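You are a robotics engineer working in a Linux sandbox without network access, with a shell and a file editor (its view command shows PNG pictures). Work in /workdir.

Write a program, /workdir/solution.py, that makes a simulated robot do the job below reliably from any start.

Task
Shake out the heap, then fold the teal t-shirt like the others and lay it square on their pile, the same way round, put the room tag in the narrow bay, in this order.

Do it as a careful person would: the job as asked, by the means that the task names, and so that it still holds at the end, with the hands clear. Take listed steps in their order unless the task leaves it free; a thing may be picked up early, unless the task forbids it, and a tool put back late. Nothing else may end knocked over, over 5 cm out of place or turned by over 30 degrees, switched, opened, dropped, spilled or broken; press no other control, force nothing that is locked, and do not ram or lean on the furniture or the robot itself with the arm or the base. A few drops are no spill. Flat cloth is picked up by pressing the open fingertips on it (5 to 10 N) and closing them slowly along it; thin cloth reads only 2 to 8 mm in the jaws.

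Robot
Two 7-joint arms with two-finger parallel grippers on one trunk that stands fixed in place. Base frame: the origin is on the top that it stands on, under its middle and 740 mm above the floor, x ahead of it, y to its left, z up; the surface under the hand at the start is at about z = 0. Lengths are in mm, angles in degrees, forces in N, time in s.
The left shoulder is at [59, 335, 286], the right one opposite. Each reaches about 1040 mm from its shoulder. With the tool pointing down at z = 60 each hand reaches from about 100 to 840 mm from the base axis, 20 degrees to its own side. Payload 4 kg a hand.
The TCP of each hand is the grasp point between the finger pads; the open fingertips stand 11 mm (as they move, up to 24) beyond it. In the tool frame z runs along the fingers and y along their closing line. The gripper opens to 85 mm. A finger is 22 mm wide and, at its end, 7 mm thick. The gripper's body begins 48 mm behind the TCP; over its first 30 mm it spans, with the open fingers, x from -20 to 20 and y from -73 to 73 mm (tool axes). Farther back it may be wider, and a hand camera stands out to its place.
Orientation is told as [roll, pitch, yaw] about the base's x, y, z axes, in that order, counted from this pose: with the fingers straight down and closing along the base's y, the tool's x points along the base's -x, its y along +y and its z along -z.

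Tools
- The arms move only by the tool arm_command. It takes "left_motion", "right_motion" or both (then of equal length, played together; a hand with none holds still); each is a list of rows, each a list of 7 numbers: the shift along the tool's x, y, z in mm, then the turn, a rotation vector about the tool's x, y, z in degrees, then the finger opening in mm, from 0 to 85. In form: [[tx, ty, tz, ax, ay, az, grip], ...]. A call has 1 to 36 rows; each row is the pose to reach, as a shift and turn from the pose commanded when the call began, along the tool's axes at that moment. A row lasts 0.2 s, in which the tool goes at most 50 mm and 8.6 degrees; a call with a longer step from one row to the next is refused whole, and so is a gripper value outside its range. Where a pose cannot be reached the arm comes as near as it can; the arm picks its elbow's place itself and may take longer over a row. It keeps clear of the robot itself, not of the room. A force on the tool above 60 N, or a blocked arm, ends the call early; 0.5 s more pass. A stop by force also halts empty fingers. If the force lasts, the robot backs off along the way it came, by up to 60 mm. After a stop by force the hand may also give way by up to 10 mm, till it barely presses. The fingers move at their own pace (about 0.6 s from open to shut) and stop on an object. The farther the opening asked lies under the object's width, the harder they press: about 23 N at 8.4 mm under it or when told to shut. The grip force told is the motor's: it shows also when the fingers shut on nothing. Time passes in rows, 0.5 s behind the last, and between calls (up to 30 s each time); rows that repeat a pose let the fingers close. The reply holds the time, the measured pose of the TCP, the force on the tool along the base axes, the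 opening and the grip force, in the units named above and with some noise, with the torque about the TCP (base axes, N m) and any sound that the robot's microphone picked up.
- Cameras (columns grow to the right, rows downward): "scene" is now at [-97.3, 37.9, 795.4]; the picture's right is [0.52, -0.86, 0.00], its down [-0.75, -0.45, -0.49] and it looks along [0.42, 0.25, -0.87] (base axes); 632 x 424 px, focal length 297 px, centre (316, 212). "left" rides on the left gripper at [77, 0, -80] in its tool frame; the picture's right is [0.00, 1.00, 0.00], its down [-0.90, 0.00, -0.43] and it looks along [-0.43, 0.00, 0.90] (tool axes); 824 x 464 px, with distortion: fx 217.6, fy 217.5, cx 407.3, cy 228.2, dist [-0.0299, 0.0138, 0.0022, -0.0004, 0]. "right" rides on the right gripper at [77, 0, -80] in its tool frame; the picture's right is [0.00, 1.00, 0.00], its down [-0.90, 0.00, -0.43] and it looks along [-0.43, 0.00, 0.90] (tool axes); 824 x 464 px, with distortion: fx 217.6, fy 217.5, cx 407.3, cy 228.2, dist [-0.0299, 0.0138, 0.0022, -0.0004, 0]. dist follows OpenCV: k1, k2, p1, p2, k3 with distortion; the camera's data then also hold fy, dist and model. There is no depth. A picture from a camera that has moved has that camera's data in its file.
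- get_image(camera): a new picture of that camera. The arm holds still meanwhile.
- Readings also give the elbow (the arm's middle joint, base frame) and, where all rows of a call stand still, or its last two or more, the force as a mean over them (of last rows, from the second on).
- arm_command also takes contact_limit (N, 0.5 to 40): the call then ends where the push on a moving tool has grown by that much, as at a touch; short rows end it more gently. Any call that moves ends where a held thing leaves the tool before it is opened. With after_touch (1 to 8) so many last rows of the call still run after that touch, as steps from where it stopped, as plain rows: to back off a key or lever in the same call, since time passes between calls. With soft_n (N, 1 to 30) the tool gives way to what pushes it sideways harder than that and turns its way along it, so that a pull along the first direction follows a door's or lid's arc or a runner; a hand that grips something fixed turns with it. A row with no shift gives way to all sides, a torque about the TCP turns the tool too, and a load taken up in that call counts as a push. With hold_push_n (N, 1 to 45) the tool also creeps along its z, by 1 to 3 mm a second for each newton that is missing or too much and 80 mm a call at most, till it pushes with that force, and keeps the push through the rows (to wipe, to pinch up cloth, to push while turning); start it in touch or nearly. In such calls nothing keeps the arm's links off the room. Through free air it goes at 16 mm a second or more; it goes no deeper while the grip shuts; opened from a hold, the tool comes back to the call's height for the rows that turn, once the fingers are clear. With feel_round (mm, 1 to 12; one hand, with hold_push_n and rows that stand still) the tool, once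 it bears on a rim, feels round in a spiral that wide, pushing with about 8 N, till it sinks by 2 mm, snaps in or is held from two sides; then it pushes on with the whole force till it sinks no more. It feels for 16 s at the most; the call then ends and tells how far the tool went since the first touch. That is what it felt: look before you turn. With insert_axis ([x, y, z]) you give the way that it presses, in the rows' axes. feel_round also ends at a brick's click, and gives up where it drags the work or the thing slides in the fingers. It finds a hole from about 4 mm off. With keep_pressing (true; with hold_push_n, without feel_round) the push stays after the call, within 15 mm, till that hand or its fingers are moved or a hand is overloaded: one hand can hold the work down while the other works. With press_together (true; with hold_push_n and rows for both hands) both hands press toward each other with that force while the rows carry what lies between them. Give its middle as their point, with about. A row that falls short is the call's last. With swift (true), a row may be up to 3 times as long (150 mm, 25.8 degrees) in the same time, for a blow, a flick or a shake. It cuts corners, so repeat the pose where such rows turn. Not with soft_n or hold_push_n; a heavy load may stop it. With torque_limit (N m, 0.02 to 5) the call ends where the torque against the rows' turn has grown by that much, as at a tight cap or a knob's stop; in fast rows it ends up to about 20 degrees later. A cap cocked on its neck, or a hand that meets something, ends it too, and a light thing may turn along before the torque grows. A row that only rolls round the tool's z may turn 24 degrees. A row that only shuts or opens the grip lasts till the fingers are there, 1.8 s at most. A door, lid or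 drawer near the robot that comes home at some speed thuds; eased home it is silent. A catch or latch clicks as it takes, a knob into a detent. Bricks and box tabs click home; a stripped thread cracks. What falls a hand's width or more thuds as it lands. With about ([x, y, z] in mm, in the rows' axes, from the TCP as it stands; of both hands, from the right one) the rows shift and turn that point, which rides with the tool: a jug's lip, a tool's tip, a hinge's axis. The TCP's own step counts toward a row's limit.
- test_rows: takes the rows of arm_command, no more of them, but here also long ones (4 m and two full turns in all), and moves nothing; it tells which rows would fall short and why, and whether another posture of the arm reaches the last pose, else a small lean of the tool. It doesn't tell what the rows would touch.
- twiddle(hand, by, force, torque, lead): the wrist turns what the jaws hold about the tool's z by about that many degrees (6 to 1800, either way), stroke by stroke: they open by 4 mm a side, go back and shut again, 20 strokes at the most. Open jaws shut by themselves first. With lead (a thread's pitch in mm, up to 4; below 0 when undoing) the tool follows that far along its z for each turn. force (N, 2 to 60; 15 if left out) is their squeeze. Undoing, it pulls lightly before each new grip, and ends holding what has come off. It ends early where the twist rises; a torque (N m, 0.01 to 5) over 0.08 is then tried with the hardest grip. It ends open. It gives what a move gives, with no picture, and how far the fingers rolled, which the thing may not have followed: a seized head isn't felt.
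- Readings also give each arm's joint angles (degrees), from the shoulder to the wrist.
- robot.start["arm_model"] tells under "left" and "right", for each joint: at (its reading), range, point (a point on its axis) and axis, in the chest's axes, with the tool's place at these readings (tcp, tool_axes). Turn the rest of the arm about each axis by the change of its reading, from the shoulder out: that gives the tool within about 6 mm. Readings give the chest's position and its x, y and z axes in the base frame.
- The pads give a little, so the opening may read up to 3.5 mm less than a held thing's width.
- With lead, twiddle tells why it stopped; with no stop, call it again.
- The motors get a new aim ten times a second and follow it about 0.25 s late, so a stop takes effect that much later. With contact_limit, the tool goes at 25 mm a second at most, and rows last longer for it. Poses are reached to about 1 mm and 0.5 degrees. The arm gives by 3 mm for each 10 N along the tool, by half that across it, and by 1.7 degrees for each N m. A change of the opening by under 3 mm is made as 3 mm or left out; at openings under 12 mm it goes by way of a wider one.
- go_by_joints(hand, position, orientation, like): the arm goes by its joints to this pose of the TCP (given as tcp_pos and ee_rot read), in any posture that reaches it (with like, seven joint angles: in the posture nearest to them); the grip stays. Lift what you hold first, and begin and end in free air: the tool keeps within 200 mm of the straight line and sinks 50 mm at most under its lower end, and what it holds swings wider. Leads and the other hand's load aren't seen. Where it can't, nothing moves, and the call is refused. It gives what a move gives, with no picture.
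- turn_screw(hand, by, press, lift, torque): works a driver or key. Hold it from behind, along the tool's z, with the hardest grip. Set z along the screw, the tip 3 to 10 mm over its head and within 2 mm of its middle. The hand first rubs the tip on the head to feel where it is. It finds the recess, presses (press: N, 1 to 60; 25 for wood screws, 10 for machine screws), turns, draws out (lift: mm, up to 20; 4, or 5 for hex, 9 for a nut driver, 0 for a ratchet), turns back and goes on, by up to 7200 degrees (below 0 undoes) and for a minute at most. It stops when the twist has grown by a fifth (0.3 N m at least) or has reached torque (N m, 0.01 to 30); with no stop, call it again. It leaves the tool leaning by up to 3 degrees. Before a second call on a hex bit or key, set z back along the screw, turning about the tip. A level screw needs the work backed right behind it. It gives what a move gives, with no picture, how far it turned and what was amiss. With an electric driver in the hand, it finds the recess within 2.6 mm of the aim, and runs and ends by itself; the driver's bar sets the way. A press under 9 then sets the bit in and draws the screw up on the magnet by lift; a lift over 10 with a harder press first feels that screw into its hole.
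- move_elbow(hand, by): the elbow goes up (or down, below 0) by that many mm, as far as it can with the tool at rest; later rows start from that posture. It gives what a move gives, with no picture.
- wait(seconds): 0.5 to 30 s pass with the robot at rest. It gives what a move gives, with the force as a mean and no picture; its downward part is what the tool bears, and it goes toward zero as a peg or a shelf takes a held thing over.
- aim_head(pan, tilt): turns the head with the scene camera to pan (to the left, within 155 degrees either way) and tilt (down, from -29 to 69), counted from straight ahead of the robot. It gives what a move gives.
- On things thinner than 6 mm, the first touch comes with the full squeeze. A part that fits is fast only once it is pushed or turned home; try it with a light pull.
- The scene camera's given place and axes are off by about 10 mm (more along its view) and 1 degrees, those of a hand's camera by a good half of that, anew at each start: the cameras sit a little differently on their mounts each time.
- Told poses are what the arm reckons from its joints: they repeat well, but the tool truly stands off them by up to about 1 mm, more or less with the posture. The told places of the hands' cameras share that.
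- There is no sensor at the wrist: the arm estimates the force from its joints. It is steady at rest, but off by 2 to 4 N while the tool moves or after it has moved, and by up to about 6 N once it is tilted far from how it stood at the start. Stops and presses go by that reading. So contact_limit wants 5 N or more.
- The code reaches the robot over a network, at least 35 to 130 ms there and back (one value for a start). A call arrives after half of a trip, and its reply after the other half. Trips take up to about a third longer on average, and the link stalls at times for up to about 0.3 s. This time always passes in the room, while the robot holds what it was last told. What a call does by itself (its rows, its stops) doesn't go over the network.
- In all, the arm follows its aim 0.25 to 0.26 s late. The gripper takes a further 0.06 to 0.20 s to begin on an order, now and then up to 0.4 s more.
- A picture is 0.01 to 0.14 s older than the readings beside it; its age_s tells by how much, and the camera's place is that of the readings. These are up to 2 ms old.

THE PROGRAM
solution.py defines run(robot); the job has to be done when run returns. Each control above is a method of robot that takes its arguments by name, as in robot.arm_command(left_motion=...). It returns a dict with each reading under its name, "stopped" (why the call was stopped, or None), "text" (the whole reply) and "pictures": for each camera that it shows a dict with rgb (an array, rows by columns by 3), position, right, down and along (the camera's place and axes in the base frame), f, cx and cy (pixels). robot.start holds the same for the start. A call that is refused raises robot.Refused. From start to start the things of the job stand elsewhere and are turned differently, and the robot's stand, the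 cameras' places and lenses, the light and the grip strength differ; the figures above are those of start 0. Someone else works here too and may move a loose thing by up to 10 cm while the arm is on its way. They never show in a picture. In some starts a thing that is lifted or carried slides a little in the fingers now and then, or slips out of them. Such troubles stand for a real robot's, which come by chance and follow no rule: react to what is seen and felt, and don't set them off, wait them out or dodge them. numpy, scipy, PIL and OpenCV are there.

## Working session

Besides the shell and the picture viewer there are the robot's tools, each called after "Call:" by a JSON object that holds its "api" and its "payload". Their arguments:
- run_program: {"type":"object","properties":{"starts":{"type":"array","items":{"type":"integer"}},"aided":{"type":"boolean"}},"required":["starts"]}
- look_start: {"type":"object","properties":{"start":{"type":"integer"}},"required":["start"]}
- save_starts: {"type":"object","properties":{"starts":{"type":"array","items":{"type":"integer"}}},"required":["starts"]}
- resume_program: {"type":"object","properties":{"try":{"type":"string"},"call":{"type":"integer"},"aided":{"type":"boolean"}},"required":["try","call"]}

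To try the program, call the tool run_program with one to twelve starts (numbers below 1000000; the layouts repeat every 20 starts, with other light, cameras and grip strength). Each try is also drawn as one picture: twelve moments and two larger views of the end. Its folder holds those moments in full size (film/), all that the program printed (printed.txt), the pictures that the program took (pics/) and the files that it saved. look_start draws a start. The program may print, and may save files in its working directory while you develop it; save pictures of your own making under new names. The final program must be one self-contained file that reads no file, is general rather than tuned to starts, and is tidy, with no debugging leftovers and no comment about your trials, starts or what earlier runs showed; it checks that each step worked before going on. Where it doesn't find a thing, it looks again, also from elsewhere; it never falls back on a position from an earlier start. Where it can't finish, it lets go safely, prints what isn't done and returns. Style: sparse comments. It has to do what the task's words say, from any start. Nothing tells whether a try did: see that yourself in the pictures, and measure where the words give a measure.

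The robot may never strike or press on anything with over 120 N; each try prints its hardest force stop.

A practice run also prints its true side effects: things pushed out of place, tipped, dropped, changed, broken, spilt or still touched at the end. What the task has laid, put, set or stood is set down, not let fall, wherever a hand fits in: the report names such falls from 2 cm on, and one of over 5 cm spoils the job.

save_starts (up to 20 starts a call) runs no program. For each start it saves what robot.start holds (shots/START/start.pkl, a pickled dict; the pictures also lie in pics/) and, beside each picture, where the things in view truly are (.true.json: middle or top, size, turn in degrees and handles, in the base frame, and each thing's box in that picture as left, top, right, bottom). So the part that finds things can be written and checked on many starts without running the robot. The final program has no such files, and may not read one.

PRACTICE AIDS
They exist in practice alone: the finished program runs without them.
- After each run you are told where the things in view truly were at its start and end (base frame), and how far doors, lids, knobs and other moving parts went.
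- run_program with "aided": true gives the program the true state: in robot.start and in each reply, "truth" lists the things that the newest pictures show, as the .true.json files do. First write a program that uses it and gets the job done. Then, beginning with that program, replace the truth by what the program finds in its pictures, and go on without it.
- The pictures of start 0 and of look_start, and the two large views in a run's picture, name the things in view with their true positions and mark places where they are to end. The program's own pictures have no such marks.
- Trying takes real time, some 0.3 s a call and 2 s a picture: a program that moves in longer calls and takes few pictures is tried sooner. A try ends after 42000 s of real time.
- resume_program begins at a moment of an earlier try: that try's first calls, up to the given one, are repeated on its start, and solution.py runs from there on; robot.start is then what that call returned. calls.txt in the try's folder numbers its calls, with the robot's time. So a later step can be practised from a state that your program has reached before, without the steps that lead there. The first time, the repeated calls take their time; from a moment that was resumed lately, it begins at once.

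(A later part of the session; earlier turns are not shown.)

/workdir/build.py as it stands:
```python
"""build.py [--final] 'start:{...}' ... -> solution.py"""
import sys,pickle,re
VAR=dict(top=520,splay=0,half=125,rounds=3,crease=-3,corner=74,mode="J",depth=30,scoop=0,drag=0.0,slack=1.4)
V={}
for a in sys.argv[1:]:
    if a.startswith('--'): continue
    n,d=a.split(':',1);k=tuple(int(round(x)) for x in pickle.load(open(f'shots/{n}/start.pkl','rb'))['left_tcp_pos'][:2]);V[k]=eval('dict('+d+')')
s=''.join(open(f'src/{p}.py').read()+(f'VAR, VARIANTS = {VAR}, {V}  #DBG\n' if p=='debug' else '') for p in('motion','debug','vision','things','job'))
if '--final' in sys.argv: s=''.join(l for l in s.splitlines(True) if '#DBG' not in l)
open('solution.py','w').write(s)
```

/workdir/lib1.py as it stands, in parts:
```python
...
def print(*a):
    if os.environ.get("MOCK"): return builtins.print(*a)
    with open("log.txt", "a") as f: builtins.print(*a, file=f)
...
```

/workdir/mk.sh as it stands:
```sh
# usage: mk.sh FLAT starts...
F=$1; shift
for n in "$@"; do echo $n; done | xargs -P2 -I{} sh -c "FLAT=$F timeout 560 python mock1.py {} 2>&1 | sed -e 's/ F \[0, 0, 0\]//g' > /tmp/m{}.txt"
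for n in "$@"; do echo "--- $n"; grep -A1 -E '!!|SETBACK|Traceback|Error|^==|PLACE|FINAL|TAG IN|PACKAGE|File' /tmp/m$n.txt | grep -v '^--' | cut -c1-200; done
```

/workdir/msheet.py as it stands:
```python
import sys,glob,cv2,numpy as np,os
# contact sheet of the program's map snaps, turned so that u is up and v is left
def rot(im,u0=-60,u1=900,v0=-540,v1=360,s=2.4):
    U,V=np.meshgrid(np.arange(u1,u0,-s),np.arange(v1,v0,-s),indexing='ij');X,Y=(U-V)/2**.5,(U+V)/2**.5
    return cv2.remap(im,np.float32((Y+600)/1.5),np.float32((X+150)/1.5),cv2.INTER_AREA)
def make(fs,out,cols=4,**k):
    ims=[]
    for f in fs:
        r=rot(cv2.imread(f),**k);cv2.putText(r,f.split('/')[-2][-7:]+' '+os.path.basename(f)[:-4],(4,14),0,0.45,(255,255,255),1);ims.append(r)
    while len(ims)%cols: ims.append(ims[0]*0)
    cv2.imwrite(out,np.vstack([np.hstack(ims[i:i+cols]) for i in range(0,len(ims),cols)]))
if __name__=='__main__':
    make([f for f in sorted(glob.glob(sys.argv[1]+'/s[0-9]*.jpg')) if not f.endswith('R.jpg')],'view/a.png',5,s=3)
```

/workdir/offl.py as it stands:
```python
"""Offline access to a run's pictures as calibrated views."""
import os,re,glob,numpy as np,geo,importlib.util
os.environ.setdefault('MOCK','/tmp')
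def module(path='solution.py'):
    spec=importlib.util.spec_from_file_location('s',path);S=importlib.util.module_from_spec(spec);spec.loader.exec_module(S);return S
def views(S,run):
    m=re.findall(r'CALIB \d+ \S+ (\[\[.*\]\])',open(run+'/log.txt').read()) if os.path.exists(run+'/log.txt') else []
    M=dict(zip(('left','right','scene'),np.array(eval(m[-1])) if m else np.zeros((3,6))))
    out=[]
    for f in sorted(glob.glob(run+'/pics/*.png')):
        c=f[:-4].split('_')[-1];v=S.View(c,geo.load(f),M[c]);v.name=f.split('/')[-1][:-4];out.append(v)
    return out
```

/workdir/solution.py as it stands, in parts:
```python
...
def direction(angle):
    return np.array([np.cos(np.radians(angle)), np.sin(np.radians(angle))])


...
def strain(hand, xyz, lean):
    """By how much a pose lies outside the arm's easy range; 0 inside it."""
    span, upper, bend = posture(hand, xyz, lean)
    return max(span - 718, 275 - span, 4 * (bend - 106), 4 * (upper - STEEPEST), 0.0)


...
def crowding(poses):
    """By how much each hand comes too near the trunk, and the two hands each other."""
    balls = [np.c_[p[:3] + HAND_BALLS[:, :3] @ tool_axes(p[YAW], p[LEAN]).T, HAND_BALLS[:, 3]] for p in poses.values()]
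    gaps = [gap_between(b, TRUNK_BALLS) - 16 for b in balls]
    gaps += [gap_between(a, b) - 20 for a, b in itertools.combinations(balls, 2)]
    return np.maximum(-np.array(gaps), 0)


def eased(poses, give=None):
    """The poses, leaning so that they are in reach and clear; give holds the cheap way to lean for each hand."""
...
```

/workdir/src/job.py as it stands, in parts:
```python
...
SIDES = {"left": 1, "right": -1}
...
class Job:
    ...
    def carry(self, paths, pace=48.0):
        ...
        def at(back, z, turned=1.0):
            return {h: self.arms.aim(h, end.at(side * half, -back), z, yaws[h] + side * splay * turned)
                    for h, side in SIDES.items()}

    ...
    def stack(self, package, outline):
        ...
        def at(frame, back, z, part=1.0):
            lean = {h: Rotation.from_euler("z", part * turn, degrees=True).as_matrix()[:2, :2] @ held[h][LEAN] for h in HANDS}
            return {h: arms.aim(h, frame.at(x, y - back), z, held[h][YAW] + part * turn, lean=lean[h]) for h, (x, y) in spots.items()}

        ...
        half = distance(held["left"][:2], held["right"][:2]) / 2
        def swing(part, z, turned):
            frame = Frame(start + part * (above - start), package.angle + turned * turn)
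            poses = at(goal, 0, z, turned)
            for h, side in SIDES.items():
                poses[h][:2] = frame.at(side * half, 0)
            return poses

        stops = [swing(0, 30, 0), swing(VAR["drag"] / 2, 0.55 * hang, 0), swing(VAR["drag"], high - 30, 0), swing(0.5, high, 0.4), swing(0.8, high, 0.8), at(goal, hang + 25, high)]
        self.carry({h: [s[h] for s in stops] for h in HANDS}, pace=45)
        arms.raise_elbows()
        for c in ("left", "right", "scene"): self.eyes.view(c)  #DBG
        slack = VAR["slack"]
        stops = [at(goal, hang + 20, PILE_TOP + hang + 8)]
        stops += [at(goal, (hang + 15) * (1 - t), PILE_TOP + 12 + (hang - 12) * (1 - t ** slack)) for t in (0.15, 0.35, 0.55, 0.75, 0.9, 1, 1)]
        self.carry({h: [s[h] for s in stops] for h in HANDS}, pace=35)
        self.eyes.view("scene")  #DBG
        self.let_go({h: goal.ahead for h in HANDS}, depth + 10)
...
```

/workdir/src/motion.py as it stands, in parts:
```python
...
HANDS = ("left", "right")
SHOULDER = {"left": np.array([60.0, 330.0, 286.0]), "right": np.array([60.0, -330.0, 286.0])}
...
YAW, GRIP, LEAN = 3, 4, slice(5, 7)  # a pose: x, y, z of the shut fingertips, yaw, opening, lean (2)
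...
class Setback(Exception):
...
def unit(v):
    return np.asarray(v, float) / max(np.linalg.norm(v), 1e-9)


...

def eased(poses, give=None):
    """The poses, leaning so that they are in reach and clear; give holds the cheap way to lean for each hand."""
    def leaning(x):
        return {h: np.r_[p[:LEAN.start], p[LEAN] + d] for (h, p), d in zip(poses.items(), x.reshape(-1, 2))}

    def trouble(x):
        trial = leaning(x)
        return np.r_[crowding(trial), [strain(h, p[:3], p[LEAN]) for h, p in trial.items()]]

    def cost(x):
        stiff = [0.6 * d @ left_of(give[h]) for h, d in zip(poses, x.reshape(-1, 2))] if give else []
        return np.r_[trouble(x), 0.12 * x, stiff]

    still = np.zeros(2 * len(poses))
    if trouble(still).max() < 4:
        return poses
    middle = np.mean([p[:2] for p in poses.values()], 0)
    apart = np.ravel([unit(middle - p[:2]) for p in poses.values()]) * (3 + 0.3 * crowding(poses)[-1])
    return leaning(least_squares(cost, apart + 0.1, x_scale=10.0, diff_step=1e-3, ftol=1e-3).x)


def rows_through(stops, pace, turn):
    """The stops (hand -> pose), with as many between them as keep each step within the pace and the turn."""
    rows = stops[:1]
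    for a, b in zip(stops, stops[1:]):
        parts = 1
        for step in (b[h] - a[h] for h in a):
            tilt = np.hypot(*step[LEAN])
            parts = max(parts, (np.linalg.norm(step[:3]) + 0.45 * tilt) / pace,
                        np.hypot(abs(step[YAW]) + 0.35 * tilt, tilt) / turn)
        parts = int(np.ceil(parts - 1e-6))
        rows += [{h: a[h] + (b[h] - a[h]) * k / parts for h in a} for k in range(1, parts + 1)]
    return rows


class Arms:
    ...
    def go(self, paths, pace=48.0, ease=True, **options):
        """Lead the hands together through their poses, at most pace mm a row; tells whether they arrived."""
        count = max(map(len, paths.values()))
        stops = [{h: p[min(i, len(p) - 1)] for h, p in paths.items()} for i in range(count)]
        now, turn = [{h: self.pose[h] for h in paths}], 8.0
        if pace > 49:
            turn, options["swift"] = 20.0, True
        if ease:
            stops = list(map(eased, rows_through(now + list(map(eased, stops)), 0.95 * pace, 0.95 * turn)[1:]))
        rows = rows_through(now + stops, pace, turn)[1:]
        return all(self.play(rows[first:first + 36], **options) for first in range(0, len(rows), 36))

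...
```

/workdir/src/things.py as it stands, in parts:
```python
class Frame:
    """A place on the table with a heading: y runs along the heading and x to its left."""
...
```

```bash
cd /workdir && python build.py && cat > /tmp/t.py <<'E'
import sys; sys.path.insert(0,'/workdir')
import offl,numpy as np
S=offl.module('solution.py')
P={'left':np.array([269,140,7,-39,44,0,0.]),'right':np.array([378,39,7,-39,44,0,0.])}
print(S.crowding(P),[S.strain(h,p[:3],p[5:]) for h,p in P.items()])
g={h:S.direction(141) for h in P}
for gg in (g,None):
    Q=S.eased(P,gg);print(Q,S.crowding(Q),[S.strain(h,p[:3],p[5:]) for h,p in Q.items()])
E
python /tmp/t.py; sed -n 40,60p /tmp/m2.txt | cut -c1-200
```

```text
[ 0.         0.        15.9377635] [0.0, 0.0]
{'left': array([269.        , 140.        ,   7.        , -39.        ,
        44.        ,  -4.2813857 ,  -9.76023308]), 'right': array([ 3.78000000e+02,  3.90000000e+01,  7.00000000e+00, -3.90000000e+01,
        4.40000000e+01, -2.31145147e-15,  2.06082374e-15])} [0.        0.        3.4688848] [np.float64(1.326144501126521), 0.0]
{'left': array([269.        , 140.        ,   7.        , -39.        ,
        44.        ,  -6.02368606, -12.33031681]), 'right': array([ 3.78000000e+02,  3.90000000e+01,  7.00000000e+00, -3.90000000e+01,
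        4.40000000e+01,  1.26178683e-26,  1.69584150e-26])} [0.         0.         0.12833832] [np.float64(0.0259145571151862), 0.0]
MOVE 6 {'swift': True} t=35.2 miss 0 l [429, 312, 91, -222, 3, -2] w 42.0 q[-10,24,-14,119,6,35,35] r [538, 212, 91, -222, -2, 6] w 42.0 q[53,69,39,26,-41,87,-80] 
MOVE 3  t=36.6 miss 0 l [429, 312, 6, -222, 3, -2] w 42.0 q[-6,35,-9,124,10,19,32] r [538, 211, 6, -222, -3, 4] w 42.0 q[53,76,38,26,-42,83,-79] 
MOVE 8 {'hold_push_n': 7} t=39.0 miss 8 l [415, 296, -1, -222, 3, -2] w 2.4 q[-3,36,-8,126,9,16,30] r [523, 196, -1, -222, -3, 4] w 2.4 q[56,72,38,39,-42,76,-74] 
MOVE 24  t=44.6 miss 0 l [147, 2, 13, -222, -3, -1] w 2.4 q[56,35,-21,126,24,22,-54] r [256, -96, 13, -222, -5, 7] w 2.4 q[61,33,27,135,-57,27,-26] 
MOVE 5  t=46.4 miss 0 l [135, -12, 75, -222, -3, -1] w 36.0 q[52,28,-29,121,18,35,-51] r [244, -110, 75, -222, -5, 7] w 36.0 q[70,21,38,135,-39,35,-43] 
MOVE 7 {'swift': True} t=48.6 miss 0 l [214, 126, 260, -135, -19, 12] w 36.0 q[33,13,-15,102,-3,87,-93] r [345, -54, 260, -135, 0, 0] w 36.0 q[69,15,33,96,-8,72,10] 
TRUTH left [[199, -21, 1], [258, -74, 7], [259, 38, 1], [284, 18, 1], [187, -68, 1]] 0 29.0 [[601.0, 653.0, 8.0], [567.0, 736.0, 2.0], [354.0, 670.0, 4.0], [379.0, 619.0, 4.0]]
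TRUTH right [[199, -21, 1], [258, -74, 7], [259, 38, 1], [284, 18, 1], [187, -68, 1]] 0 29.0 [[601.0, 653.0, 8.0], [567.0, 736.0, 2.0], [354.0, 670.0, 4.0], [379.0, 619.0, 4.0]]
PACKAGE [255.   7.] 50.6 240 178 x -96.0 93.0
MOVE 6 {'swift': True} t=50.9 miss 0 l [584, 385, 260, -174, 0, 0] w 36.0 q[-9,31,-6,68,3,80,-2] 
TRUTH left [[199, -21, 1], [258, -74, 7], [259, 38, 1], [284, 18, 1], [187, -68, 1]] 0 29.0 [[601.0, 653.0, 8.0], [567.0, 736.0, 2.0], [354.0, 670.0, 4.0], [379.0, 619.0, 4.0]]
PILE [579. 386.] 142.0 218 181
MOVE 8 {'swift': True} t=53.5 miss 0 l [268, 140, 92, -39, 5, -5] w 44.0 q[57,12,18,139,-11,23,-171] r [378, 39, 92, -39, 0, 0] w 44.0 q[54,36,7,94,-6,50,96] 
  !! {'HANDS': (9, [268.0, 140.0, 31.0], [378.0, 39.0, 31.0])}
MOVE 3  t=54.9 miss 0 l [269, 140, 7, -39, 2, -1] w 44.0 q[49,30,9,140,-29,9,-153] r [378, 39, 7, -39, 0, 0] w 44.0 q[53,44,6,98,-7,38,98] 
  !! {'HANDS': (9, [254.0, 123.0, 23.0], [363.0, 22.0, 23.0])}
MOVE 8 {'hold_push_n': 7} t=57.3 miss 8 l [255, 122, -1, -39, 2, -1] w 2.4 q[54,32,10,139,-37,8,-151] r [363, 22, -1, -39, 0, 0] w 2.4 q[53,43,6,103,-7,34,98] 
  !! {'HANDS': (-2, [294.0, 187.0, 296.0], [388.0, 77.0, 295.0])}
MOVE 35  t=65.1 miss 0 l [513, 531, 293, -128, -1, -2] w 2.4 q[2,32,50,70,-25,91,-8] r [416, 419, 293, -128, 13, 28] w 2.4 q[68,55,19,25,-18,69,-8] 
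TRUTH left [[487, 515, 147], [449, 424, 156], [458, 448, 219], [510, 477, 214], [465, 463, 111]] 0 316.0 [[601.0, 653.0, 8.0], [567.0, 736.0, 2.0], [354.0, 670.0, 4.0], [379.0, 619.0, 4.0]]
TRUTH right [[488, 514, 147], [448, 421, 156], [459, 447, 219], [509, 478, 213], [466, 463, 111]] 0 316.0 [[601.0, 653.0, 8.0], [567.0, 736.0, 2.0], [354.0, 670.0, 4.0], [379.0, 619.0, 4.0]]
```

```bash
cd /workdir && sed -i 's/, x_scale=10.0, diff_step=1e-3, ftol=1e-3)/, x_scale=10.0, ftol=1e-3)/' src/motion.py && python build.py && python /tmp/t.py && time sh mk.sh 2 2 0
```

```text
[ 0.         0.        15.9377635] [0.0, 0.0]
{'left': array([269.        , 140.        ,   7.        , -39.        ,
        44.        ,   1.72552122,  -1.41858486]), 'right': array([378.        ,  39.        ,   7.        , -39.        ,
        44.        ,  -5.69191028,   4.62612795])} [0.         0.         0.02849624] [np.float64(0.040882763067145333), 0.0]
{'left': array([269.        , 140.        ,   7.        , -39.        ,
        44.        ,   0.97063101,  -2.2583499 ]), 'right': array([378.        ,  39.        ,   7.        , -39.        ,
        44.        ,  -4.57231768,   5.44180367])} [0.         0.         0.02804131] [np.float64(0.023654129247233868), 0.0]
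--- 2
PLACE trunk 386 tray 553 top 543.0
MOVE 9 {'swift': True} t=9.1 miss 0 l [303, 224, 345, -135, -22, 10] w 85.0 q[14,13,-12,86,2,105,-71] r [434, 44, 345, -135, 0, 0] w 85.0 q[54,31,20,54,-10,96,7] 
PACKAGE [254.   7.] 49.8 238 173 x -96.0 93.0
MOVE 6 {'swift': True} t=50.1 miss 0 l [584, 385, 260, -174, 0, 0] w 36.0 q[-7,31,-2,69,1,80,-1] 
  !! {'HANDS': (-4, [289.0, 179.0, 294.0], [385.0, 73.0, 293.0])}
MOVE 31  t=63.5 miss 0 l [513, 531, 292, -128, -1, -2] w 2.4 q[2,32,49,70,-24,90,-9] r [417, 419, 292, -128, 15, 28] w 2.4 q[70,56,25,26,-22,69,-7] 
FINAL x -123.0 119.0 y -114.0 107.0 box [-3. -6.] 2.1 221 221
MOVE 2 {'swift': True} t=76.8 miss 0 r [330, -560, 290, -90, -6, 5] w 40.0 q[-13,14,36,92,-7,85,140] 
TAG IN BAY (array([45.,  2.]), 0)
MOVE 8 {'swift': True} t=98.6 miss 0 l [480, 330, 290, -90, 0, 0] w 85.0 q[39,21,56,88,-17,80,-72] 
== start 2 t 99 awake 28
--- 0
PLACE trunk 335 tray 588 top 565.0
MOVE 9 {'swift': True} t=17.3 miss 0 l [283, 276, 345, -135, -28, 5] w 85.0 q[15,11,4,90,-2,107,-56] r [414, 95, 345, -135, -2, 3] w 85.0 q[58,35,22,48,-16,98,4] 
PACKAGE [231.  62.] 47.3 235 165 x -96.0 92.0
MOVE 6 {'swift': True} t=58.8 miss 0 l [576, 431, 260, -169, 0, 0] w 36.0 q[-18,32,-13,69,7,80,-5] 
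FINAL x -128.0 94.0 y -110.0 125.0 box [-15.   7.] -0.3 235 211
MOVE 2 {'swift': True} t=84.7 miss 0 r [330, -560, 290, -90, -6, 5] w 40.0 q[-11,15,38,92,-8,85,140] 
TAG IN BAY (array([45.,  2.]), 0)
MOVE 9 {'swift': True} t=106.6 miss 0 l [480, 330, 290, -90, 0, 0] w 85.0 q[28,17,38,88,-11,79,-79] 
== start 0 t 107 awake 28
real	0m16.014s
user	0m30.778s
sys	0m0.526s
```

```bash
cd /workdir && cat > /tmp/t.py <<'E'
import sys; sys.path.insert(0,'/workdir')
import offl,numpy as np
np.set_printoptions(suppress=True,precision=1,linewidth=200)
S=offl.module('solution.py')
for z in (100,200,260,292):
  for d in (0,20,40,60,90):
    P={'left':np.array([255+d*.5,122+d*.85,z,-39-d*.2,44,0,0.]),'right':np.array([363+d*.3,22+d*.8,z,-39-d*.2,44,0,0.])}
    Q=S.eased(P);print(z,d,Q['left'][5:],Q['right'][5:],S.crowding(Q),np.array([S.strain(h,p[:3],p[5:]) for h,p in Q.items()]))
E
python /tmp/t.py; grep -B3 -A2 HANDS /tmp/m2.txt | cut -c1-200
```

```text
100 0 [ 3.4 -3.7] [-2.5  2.9] [0. 0. 0.] [0. 0.]
100 20 [ 2.7 -3.1] [-4.7  4.8] [0.  0.  0.1] [0. 0.]
100 40 [ 0.9 -4.8] [-5.1  6. ] [0.  0.  0.1] [0. 0.]
100 60 [ 0.2 -6.2] [-5.1  6.3] [0.  0.  0.1] [0. 0.]
100 90 [ 0.5 -7.2] [-5.2  5.9] [0.  0.  0.1] [0. 0.]
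200 0 [ 5.8 16.8] [-14.7   5.5] [0.  0.  0.1] [0.1 0. ]
200 20 [-17.8  -6.6] [-3.8 14.3] [0.  0.  0.1] [0.1 0. ]
200 40 [-18.4 -10.2] [ 0.6 11.4] [0.  0.  0.1] [0.1 0. ]
200 60 [-17.9 -11.3] [ 0.2 11.2] [0.  0.  0.1] [0.1 0. ]
200 90 [-16.7 -12.8] [-0.4 10.9] [0.  0.  0.1] [0.1 0. ]
260 0 [ 7.7 23.2] [-13.5  -0.6] [0.  0.  0.1] [0.1 0. ]
260 20 [-23.6  -6.9] [-0.4 14.5] [0.  0.  0.1] [0.1 0. ]
260 40 [-22.4  -4.3] [-8.7 18.7] [0.  0.  0.1] [0.1 0. ]
260 60 [-22.8  -7.6] [-5.8 16.2] [0.  0.  0.2] [0.1 0. ]
260 90 [-22.2 -12.1] [ 0.7 12.1] [0.  0.  0.1] [0.1 0. ]
292 0 [ 4.8 24.3] [-17.4   3.9] [0.  0.  0.1] [0.1 0. ]
292 20 [-25.5  -5.9] [-0.7 15.5] [0.  0.  0.1] [0.1 0. ]
292 40 [-23.3  -1.2] [-13.3  21.7] [0.  0.  0.2] [0.1 0. ]
292 60 [-24.   -4.1] [-12.1  19.7] [0.  0.  0.2] [0.1 0. ]
292 90 [-24.3 -11.4] [ 0.3 12.8] [0.  0.  0.1] [0.1 0. ]
MOVE 8 {'swift': True} t=52.7 miss 0 l [269, 139, 92, -40, 2, -2] w 44.0 q[55,14,15,135,-8,29,-174] r [377, 38, 93, -40, -6, 5] w 44.0 q[48,36,6,94,-14,52,106] 
MOVE 3  t=54.1 miss 0 l [269, 139, 7, -40, 2, -2] w 44.0 q[48,30,8,140,-27,9,-155] r [377, 38, 8, -40, -6, 5] w 44.0 q[47,44,4,98,-16,40,109] 
MOVE 8 {'hold_push_n': 7} t=56.5 miss 9 l [255, 122, -1, -40, 2, -2] w 2.4 q[54,32,9,139,-36,8,-151] r [362, 22, -1, -40, -6, 5] w 2.4 q[46,44,4,103,-17,36,110] 
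  !! {'HANDS': (-4, [289.0, 179.0, 294.0], [385.0, 73.0, 293.0])}
MOVE 31  t=63.5 miss 0 l [513, 531, 292, -128, -1, -2] w 2.4 q[2,32,49,70,-24,90,-9] r [417, 419, 292, -128, 15, 28] w 2.4 q[70,56,25,26,-22,69,-7] 
TRUTH left [[487, 513, 146], [448, 423, 152], [463, 391, 221], [524, 476, 212], [458, 467, 110]] 0 315.0 [[601.0, 653.0, 8.0], [567.0, 736.0, 2.0], [354.0, 670.0, 4.0], [379.0, 619.0, 4.0]]
```

```bash
cd /workdir && python - <<'E'
import re
s=open('src/job.py').read()
old=s[s.index("        def swing(part, z, turned):"):s.index("        self.carry({h: [s[h] for s in stops] for h in HANDS}, pace=45)")]
new='''
        def swing(part, z, turned):
            frame = Frame(start + part * (above - start), package.angle + turned * turn)
            outward = frame.at(half, 0) - SHOULDER["left"][:2]
            frame.origin += max(205 + 0.65 * z - np.linalg.norm(outward), 0) * unit(unit(outward) + package.ahead)
            poses = at(goal, 0, z, turned)
            for h, side in SIDES.items():
                poses[h][:2] = frame.at(side * half, 0)
            return poses

        stops = [swing(0, 30, 0), swing(VAR["drag"] / 2, 0.55 * hang, 0), swing(VAR["drag"], hang + 35, 0), swing(0.5, high, 0.4), swing(0.8, high, 0.8), at(goal, hang + 25, high)]
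'''
s=s.replace(old,new)
open('src/job.py','w').write(s)
s=open('src/motion.py').read()
s=s.replace('''def eased(poses, give=None):''','''def eased(poses, give=None, last=None):''')
s=s.replace('''    return leaning(least_squares(cost, apart + 0.1,''','''    if last is not None:
        apart = 0.2 * apart + np.ravel([last[h][LEAN] - p[LEAN] for h, p in poses.items()])
    return leaning(least_squares(cost, apart + 0.1,''')
s=s.replace('''            stops = list(map(eased, rows_through(now + list(map(eased, stops)), 0.95 * pace, 0.95 * turn)[1:]))
''','''            stops = eased_in_turn(rows_through(eased_in_turn(now + stops), 0.95 * pace, 0.95 * turn))[1:]
''')
s=s.replace('''def rows_through(''','''def eased_in_turn(stops):
    return list(itertools.accumulate(stops, lambda last, poses: eased(poses, last=last)))


def rows_through(''')
open('src/motion.py','w').write(s)
E
python build.py && time sh mk.sh 2 2 0 13 11 4 5 | grep -v '^MOVE'
```

```text
--- 2
PLACE trunk 386 tray 553 top 543.0
PACKAGE [255.   8.] 49.6 235 175 x -96.0 93.0
FINAL x -95.0 100.0 y -137.0 102.0 box [  3. -18.] -0.2 239 187
TAG IN BAY (array([45.,  2.]), 0)
== start 2 t 97 awake 27
--- 0
PLACE trunk 335 tray 588 top 565.0
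PACKAGE [230.  64.] 45.1 237 169 x -94.0 94.0
FINAL x -103.0 93.0 y -115.0 120.0 box [-5.  2.] 3.7 235 187
TAG IN BAY (array([45.,  2.]), 0)
== start 0 t 106 awake 28
--- 13
PLACE trunk 485 tray 463 top 453.0
PACKAGE [ 258. -125.] 46.3 236 179 x -93.0 96.0
FINAL x -112.0 138.0 y -125.0 115.0 box [ 7. -5.] 0.5 239 228
SETBACK the fingers missed the tag
Not done: the fingers missed the tag
== start 13 t 98 awake 27
--- 11
PLACE trunk 436 tray 557 top 520.0
PACKAGE [273. -43.] 48.5 236 180 x -95.0 93.0
FINAL x -113.0 107.0 y -118.0 123.0 box [-3.  2.] -2.2 236 207
TAG IN BAY (array([45.,  2.]), 0)
== start 11 t 98 awake 27
--- 4
PLACE trunk 485 tray 582 top 520.0
PACKAGE [307. -77.] 48.2 235 178 x -96.0 93.0
FINAL x -112.0 100.0 y -107.0 97.0 box [-9. -9.] -11.8 224 180
TAG IN BAY (array([45.,  2.]), 0)
== start 4 t 112 awake 27
--- 5
PLACE trunk 386 tray 581 top 552.0
PACKAGE [257.  16.] 45.8 236 180 x -93.0 96.0
FINAL x -100.0 103.0 y -126.0 113.0 box [ 3. -6.] -0.0 239 189
TAG IN BAY (array([45.,  2.]), 1)
== start 5 t 96 awake 27
real	0m47.207s
user	1m31.395s
sys	0m1.561s
```

```bash
cd /workdir && python build.py '0:depth=30,drag=0.0,slack=1.4' '2:depth=40,drag=0.25,slack=1.0,splay=20,half=135' '13:depth=30,scoop=10,splay=20,slack=1.2' '11:depth=22,splay=35,drag=0.25' '8:mode="I",top=495,scoop=0,half=135' '4:mode="I",top=495,scoop=10,splay=20' && sh mk.sh 1 8 4 | grep -v '^MOVE'
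```

```text
--- 8
PLACE trunk 485 tray 554 top 495.0
PACKAGE [453.  87.] 49.1 223 181 x -94.0 95.0
FINAL x -95.0 86.0 y -104.0 119.0 box [-5.  7.] -0.6 223 173
TAG IN BAY (array([45.,  2.]), 0)
== start 8 t 207 awake 91
--- 4
PLACE trunk 485 tray 582 top 495.0
PACKAGE [455.  83.] 46.2 223 174 x -95.0 93.0
FINAL x -104.0 98.0 y -108.0 116.0 box [-5.  8.] -3.8 224 184
TAG IN BAY (array([45.,  2.]), 0)
== start 4 t 208 awake 91
```

Call:
{"api": "run_program", "payload": {"starts": [0,2,13,11,8,4], "aided": true}}

```text
start 0: the program ran to its end; ended at 216 s after 101 calls; force stops 0; side effects: none; picture: runs/009_start0/film.png
truly, at the start (base frame, mm): teal t-shirt middle [423.0, 682.0, 32.0], its own corners (two of the hem, then the upper outer ends) [[364.0, 628.0, 1.0], [415.0, 680.0, 1.0], [523.0, 636.0, 1.0], [331.0, 707.0, 1.0]], the middle of its top edge [502.0, 717.0, 5.0], 20% lying open; room tag middle [129.0, -157.0, 9.0], turned 73.0 degrees; narrow bay top [671.0, 315.0, 6.0], turned 40.0 degrees; folded yellow t-shirt middle [574.0, 433.0, 37.0], turned 41.0 degrees; folded red t-shirt middle [570.0, 440.0, 16.0], turned 40.0 degrees; washing tray middle [589.0, 411.0, 9.0], turned 40.0 degrees; red tape gun middle [267.0, 827.0, 29.0], turned 45.0 degrees
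truly, at the end (base frame, mm): teal t-shirt middle [471.0, 152.0, 8.0], its own corners (two of the hem, then the upper outer ends) [[311.0, 183.0, 6.0], [362.0, 335.0, 29.0], [493.0, 44.0, 14.0], [475.0, 0.0, -39.0]], the middle of its top edge [601.0, 99.0, -35.0], 41% lying open; room tag middle [637.0, 288.0, 15.0], turned 40.0 degrees; narrow bay top [671.0, 315.0, 6.0], turned 40.0 degrees; folded yellow t-shirt middle [574.0, 433.0, 37.0], turned 41.0 degrees; folded red t-shirt middle [570.0, 440.0, 16.0], turned 40.0 degrees; washing tray middle [589.0, 411.0, 9.0], turned 40.0 degrees
Not done: the shirt does not come to lie open

start 2: the program ran to its end; ended at 232 s after 107 calls; force stops 0; side effects: none; picture: runs/009_start2/film.png
truly, at the start (base frame, mm): teal t-shirt middle [476.0, 676.0, 32.0], its own corners (two of the hem, then the upper outer ends) [[437.0, 607.0, 1.0], [469.0, 673.0, 1.0], [586.0, 665.0, 1.0], [382.0, 672.0, 1.0]], the middle of its top edge [540.0, 735.0, 5.0], 20% lying open; room tag middle [150.0, -216.0, 9.0], turned 20.0 degrees; narrow bay top [700.0, 289.0, 6.0], turned 52.0 degrees; folded yellow t-shirt middle [581.0, 386.0, 37.0], turned 52.0 degrees; folded red t-shirt middle [570.0, 387.0, 16.0], turned 51.0 degrees; red tape gun middle [303.0, 791.0, 29.0], turned 45.0 degrees
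truly, at the end (base frame, mm): teal t-shirt middle [402.0, 160.0, 13.0], its own corners (two of the hem, then the upper outer ends) [[555.0, 105.0, 1.0], [605.0, 48.0, -7.0], [292.0, 1.0, 1.0], [348.0, 230.0, 22.0]], the middle of its top edge [336.0, 210.0, 3.0], 44% lying open; room tag middle [675.0, 255.0, 15.0], turned 52.0 degrees; narrow bay top [700.0, 289.0, 6.0], turned 52.0 degrees; folded yellow t-shirt middle [581.0, 386.0, 37.0], turned 52.0 degrees; folded red t-shirt middle [570.0, 387.0, 16.0], turned 51.0 degrees; washing tray middle [601.0, 368.0, 9.0], turned 52.0 degrees
Not done: the shirt does not come to lie open

start 13: the program ran to its end; ended at 189 s after 105 calls; force stops 0; side effects: none; picture: runs/009_start13/film.png
truly, at the start (base frame, mm): teal t-shirt middle [459.0, 553.0, 32.0], its own corners (two of the hem, then the upper outer ends) [[407.0, 493.0, 1.0], [452.0, 551.0, 1.0], [564.0, 519.0, 1.0], [366.0, 568.0, 1.0]], the middle of its top edge [534.0, 597.0, 5.0], 21% lying open; room tag middle [161.0, -336.0, 9.0], turned 43.0 degrees; narrow bay top [675.0, 133.0, 6.0], turned 36.0 degrees; folded yellow t-shirt middle [587.0, 258.0, 37.0], turned 37.0 degrees; red tape gun middle [303.0, 650.0, 29.0], turned 45.0 degrees; folded red t-shirt middle [587.0, 267.0, 16.0], turned 35.0 degrees; washing tray middle [601.0, 235.0, 9.0], turned 36.0 degrees
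truly, at the end (base frame, mm): teal t-shirt middle [592.0, 267.0, 61.0], its own corners (two of the hem, then the upper outer ends) [[476.0, 341.0, 47.0], [553.0, 386.0, 59.0], [626.0, 331.0, 58.0], [570.0, 192.0, 63.0]], the middle of its top edge [528.0, 325.0, 55.0], 29% lying open; room tag middle [259.0, -103.0, 9.0], turned 45.0 degrees; narrow bay top [688.0, 147.0, 6.0], turned 39.0 degrees; folded yellow t-shirt middle [594.0, 267.0, 37.0], turned 39.0 degrees; folded red t-shirt middle [591.0, 275.0, 16.0], turned 38.0 degrees; washing tray middle [609.0, 246.0, 9.0], turned 39.0 degrees
Not done: the tag is not where it was

start 11: the program ran to its end; ended at 214 s after 98 calls; force stops 0; side effects: none; picture: runs/009_start11/film.png
truly, at the start (base frame, mm): teal t-shirt middle [509.0, 675.0, 32.0], its own corners (two of the hem, then the upper outer ends) [[458.0, 614.0, 1.0], [502.0, 673.0, 1.0], [615.0, 644.0, 1.0], [415.0, 688.0, 1.0]], the middle of its top edge [583.0, 721.0, 5.0], 21% lying open; room tag middle [185.0, -243.0, 9.0], turned 27.0 degrees; narrow bay top [768.0, 278.0, 6.0], turned 58.0 degrees; folded yellow t-shirt middle [639.0, 360.0, 37.0], turned 59.0 degrees; red tape gun middle [338.0, 756.0, 29.0], turned 45.0 degrees; folded red t-shirt middle [627.0, 359.0, 16.0], turned 58.0 degrees
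truly, at the end (base frame, mm): teal t-shirt middle [444.0, 158.0, 12.0], its own corners (two of the hem, then the upper outer ends) [[382.0, 277.0, 43.0], [297.0, 183.0, 13.0], [633.0, 40.0, 15.0], [338.0, 61.0, 7.0]], the middle of its top edge [594.0, 79.0, 16.0], 37% lying open; room tag middle [185.0, -243.0, 9.0], turned 27.0 degrees; narrow bay top [768.0, 278.0, 6.0], turned 58.0 degrees; folded yellow t-shirt middle [639.0, 360.0, 37.0], turned 59.0 degrees; folded red t-shirt middle [627.0, 359.0, 16.0], turned 58.0 degrees; washing tray middle [660.0, 344.0, 9.0], turned 58.0 degrees
Not done: the shirt does not come to lie open
Not done: the tag is not where it was

start 8: the program ran to its end; ended at 161 s after 84 calls; force stops 0; side effects: none; picture: runs/009_start8/film.png
truly, at the start (base frame, mm): teal t-shirt middle [559.0, 626.0, 32.0], its own corners (two of the hem, then the upper outer ends) [[509.0, 564.0, 1.0], [552.0, 623.0, 1.0], [665.0, 596.0, 1.0], [465.0, 637.0, 1.0]], the middle of its top edge [632.0, 673.0, 5.0], 21% lying open; room tag middle [202.0, -259.0, 9.0], turned 34.0 degrees; narrow bay top [778.0, 225.0, 6.0], turned 53.0 degrees; red tape gun middle [373.0, 720.0, 29.0], turned 45.0 degrees
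truly, at the end (base frame, mm): teal t-shirt middle [467.0, 102.0, 13.0], its own corners (two of the hem, then the upper outer ends) [[571.0, 103.0, 10.0], [503.0, 207.0, 8.0], [412.0, 142.0, 18.0], [505.0, 68.0, 16.0]], the middle of its top edge [540.0, 182.0, 2.0], 26% lying open; room tag middle [202.0, -259.0, 9.0], turned 34.0 degrees; narrow bay top [778.0, 225.0, 6.0], turned 53.0 degrees; folded yellow t-shirt middle [657.0, 318.0, 37.0], turned 54.0 degrees; folded red t-shirt middle [645.0, 318.0, 16.0], turned 53.0 degrees; washing tray middle [677.0, 301.0, 9.0], turned 53.0 degrees
Not done: the fingers caught no cloth
Not done: the tag is not where it was

start 4: the program ran to its end; ended at 239 s after 108 calls; force stops 0; side effects: none; picture: runs/009_start4/film.png
truly, at the start (base frame, mm): teal t-shirt middle [545.0, 629.0, 32.0], its own corners (two of the hem, then the upper outer ends) [[492.0, 570.0, 1.0], [538.0, 627.0, 1.0], [650.0, 593.0, 1.0], [452.0, 645.0, 1.0]], the middle of its top edge [621.0, 671.0, 5.0], 21% lying open; room tag middle [224.0, -286.0, 9.0], turned 52.0 degrees; narrow bay top [766.0, 209.0, 6.0], turned 44.0 degrees; red tape gun middle [373.0, 720.0, 29.0], turned 45.0 degrees; folded yellow t-shirt middle [661.0, 321.0, 37.0], turned 45.0 degrees; folded red t-shirt middle [656.0, 325.0, 16.0], turned 43.0 degrees
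truly, at the end (base frame, mm): teal t-shirt middle [426.0, 172.0, 13.0], its own corners (two of the hem, then the upper outer ends) [[367.0, 17.0, 9.0], [646.0, 38.0, 4.0], [349.0, 36.0, 13.0], [375.0, 275.0, 36.0]], the middle of its top edge [401.0, 242.0, 1.0], 42% lying open; room tag middle [512.0, 406.0, 9.0], turned -136.0 degrees; narrow bay top [766.0, 209.0, 6.0], turned 44.0 degrees; folded yellow t-shirt middle [661.0, 321.0, 37.0], turned 45.0 degrees; folded red t-shirt middle [656.0, 325.0, 16.0], turned 43.0 degrees; washing tray middle [678.0, 300.0, 9.0], turned 44.0 degrees
Not done: the shirt does not come to lie open
```

```bash
cd /workdir; for n in 0 2 11 8 4 13; do echo "=== $n"; grep -E 'COLLAR|SEAM|OPEN|SETBACK|PLACE|SIDE|STRIP|PACKAGE|PILE|FINAL|TAG|BAY|TEXT|TABLE|CALIB' runs/009_start$n/log.txt | cut -c1-220; done
```

```text
=== 0
[25] CALIB 589 0.57 [[-2.41, 1.67, -3.41, -0.43, -0.41, 0.19], [5.08, -5.43, 1.77, 0.46, 0.44, -0.07], [-1.89, -3.11, -7.23, 0.37, -1.11, -0.75]]
[25] TABLE [427. -31.] 45.0 0.217
[26] PLACE trunk 324 tray 591 top 565.0
[921] COLLAR 5.78 6.35
[921] SEAM None
[1947] COLLAR 2.91 4.93
[1948] SEAM 0.15809697
TEXT None | t: 110.2 | left hand out of reach, approached as far as the arm can: row 4 (row 4: the arm would meet the other arm; short by 14.0 mm and 4.0 degrees) | left joints allow a turn about the tool's z of: [230.0,
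TEXT None | t: 118.5 | left hand out of reach, approached as far as the arm can: row 2 (row 2: the arm would meet the other arm; short by 15.0 mm and 1.0 degrees) | left joints allow a turn about the tool's z of: [230.0,
[2464] COLLAR 3.62 6.08
[2464] SEAM None
[3130] SETBACK the shirt does not come to lie open
[3160] BAY [672. 318.] 130.6917353368659 0.111
[3160] PILE [574. 433.] 131.4 218 182
[3184] TAG (array([ 129.2, -156.3]), 74, 70, 30)
[3188] TAG (array([ 129.4, -157.7]), 74, 68, 30)
[3221] BAY [671. 317.] 130.6917353368659 0.109
[3252] TAG IN BAY (array([44.,  1.]), 0)
=== 2
[28] CALIB 631 0.38 [[-8.95, 2.04, 6.22, 0.15, -0.56, 0.3], [-0.84, -0.99, 1.03, -0.04, -0.28, -0.08], [0.07, 0.09, 0.61, -0.33, 0.75, -0.42]]
[28] TABLE [462. -66.] 45.0 0.222
[28] PLACE trunk 374 tray 546 top 536.0
[898] COLLAR 6.01 6.19
[898] SEAM None
[2005] COLLAR 6.07 6.37
[2005] SEAM None
[2901] COLLAR 5.46 5.87
[2901] SEAM None
[3549] SETBACK the shirt does not come to lie open
[3562] BAY [701. 291.] 141.61001508129795 0.108
[3562] PILE [582. 385.] 143.1 219 182
[3581] TAG (array([ 147.9, -214.8]), 20, 72, 30)
[3585] TAG (array([ 147.7, -214.5]), 20, 72, 31)
[3608] BAY [701. 291.] 141.86001508129795 0.108
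[3632] TAG IN BAY (array([45., -1.]), -1)
=== 11
[30] CALIB 694 0.37 [[3.11, 4.01, -1.06, -0.5, -0.41, 0.22], [0.24, 3.65, 11.82, 0.09, -0.18, 0.12], [-13.65, -5.33, -0.31, 0.21, 0.04, -0.13]]
[30] TABLE [ 499. -103.] 45.25 0.227
[31] PLACE trunk 427 tray 553 top 520.0
[874] COLLAR 6.08 6.29
[874] SEAM None
[1998] COLLAR 1.39 4.94
[1998] SEAM 0.37265176
[2795] COLLAR 6.21 6.68
[2795] SEAM None
[3580] SETBACK the shirt does not come to lie open
[3597] BAY [769. 279.] 148.50315656657585 0.107
[3597] PILE [640. 360.] 150.0 220 183
[3615] TAG (array([ 184.7, -241.1]), 27, 73, 30)
[3619] TAG None
[3619] SETBACK the tag is not where it was
=== 8
[28] CALIB 750 0.49 [[2.46, -3.31, 3.75, 0.37, -0.12, 0.1], [-0.19, 0.67, -12.92, 0.07, -0.01, -0.57], [-1.18, -6.39, -1.25, -0.13, 0.35, -0.11]]
[29] TABLE [ 535. -139.] 45.0 0.206
[29] PLACE trunk 476 tray 548 top 495.0
[836] COLLAR 1.17 4.72
[836] SEAM 1.5069032
[1183] COLLAR 1.54 4.79
[1184] SEAM 0.40584096
[1184] OPEN sides [ 158. -158.] angle 44.6 43 y -418.0 17.0 hem -413.0 x -191.0 191.0 area 133148
[1184] SIDE -1 [119, 179, 185, 191, 180, 157, 160, 161, 161, 122]
[1413] SIDE -1 [91, 92, 92, 90, 93, 94, 91, 89, 86, 71]
[1413] SIDE 1 [128, 163, 180, 191, 156, 156, 156, 155, 156, 151]
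[1634] SIDE 1 [95, 92, 90, 88, 86, 84, 82, 82, 82, 65]
[1634] STRIP [404.  36.] 45.4 440 179
[2011] PACKAGE [478. 110.] 48.8 227 185 x -93.0 94.0
[2019] BAY [779. 225.] 143.29917347198307 0.114
[2019] PILE [660. 316.] 144.8 219 182
[2238] SETBACK the fingers caught no cloth
[2289] TAG None
[2289] SETBACK the tag is not where it was
=== 4
[28] CALIB 703 0.44 [[1.22, -1.27, -0.96, -0.24, 0.12, -0.09], [1.06, -2.86, 6.2, 0.39, 0.33, -0.59], [5.86, 5.89, 31.65, 0.57, 1.04, 0.75]]
[28] TABLE [ 534. -138.] 45.0 0.231
[28] PLACE trunk 475 tray 577 top 495.0
[951] COLLAR 5.71 5.96
[951] SEAM None
[2077] COLLAR 5.18 5.77
[2077] SEAM None
[3046] COLLAR 5.01 6.49
[3046] SEAM None
[3696] SETBACK the shirt does not come to lie open
[3712] BAY [548. 433.] 313.7686781881233 0.063
[3712] PILE [662. 319.] 316.3 221 182
[3741] TAG (array([ 222.1, -286.9]), 51, 70, 30)
[3744] TAG (array([ 222.2, -286.5]), 53, 72, 31)
[3763] BAY [546. 436.] 314.0186781881233 0.052
[3783] TAG IN BAY (array([-47.,  -5.]), 1)
=== 13
[24] CALIB 754 0.56 [[-4.87, 5.3, 2.38, -0.1, 0.69, 0.23], [-0.47, 3.86, 2.69, -0.09, -0.06, -0.1], [3.43, -9.97, -23.86, -0.33, 0.39, 0.99]]
[24] TABLE [ 535. -139.] 44.75 0.187
[25] PLACE trunk 475 tray 470 top 460.0
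[850] COLLAR 1.31 4.83
[850] SEAM 1.4643289
[1164] COLLAR 1.3 3.41
[1165] SEAM 0.35531458
[1165] OPEN sides [ 158. -158.] angle 46.4 41 y -423.0 19.0 hem -419.0 x -191.0 192.0 area 135577
[1165] SIDE -1 [111, 175, 184, 190, 181, 157, 158, 160, 163, 164]
[1375] SIDE -1 [81, 85, 86, 86, 88, 90, 90, 92, 93, 93]
[1375] SIDE 1 [139, 164, 180, 191, 156, 156, 154, 155, 153, 150]
[1614] SIDE 1 [88, 87, 87, 84, 85, 86, 86, 86, 87, 86]
[1614] STRIP [374. -10.] 46.7 444 177
[1960] PACKAGE [296. -90.] 48.5 219 179 x -91.0 93.0
[1976] BAY [687. 147.] 129.02250292772362 0.108
[1976] PILE [593. 264.] 130.0 219 183
[2542] FINAL x -101.0 99.0 y -94.0 129.0 box [-1. 16.] -1.4 223 194
[2553] TAG (array([ 161.2, -334.3]), 42, 72, 31)
[2557] TAG (array([ 162.4, -333.4]), 45, 70, 31)
[2589] TAG (array([ 258. , -102.8]), 45, 73, 31)
[2592] TAG None
[2592] SETBACK the tag is not where it was
```

```bash
cd /workdir && python - <<'E'
import msheet,glob
fs=[]
for n in (0,2,11,8,4):
    fs+=sorted(glob.glob(f'runs/009_start{n}/s[0-9]*.jpg'))
fs=[f for f in fs if 'open' in f or 'strip' in f]
print(len(fs))
msheet.make(fs,'view/a.png',6,u0=50,u1=750,v0=-560,v1=140,s=2.4)
E
```

```text
30
```

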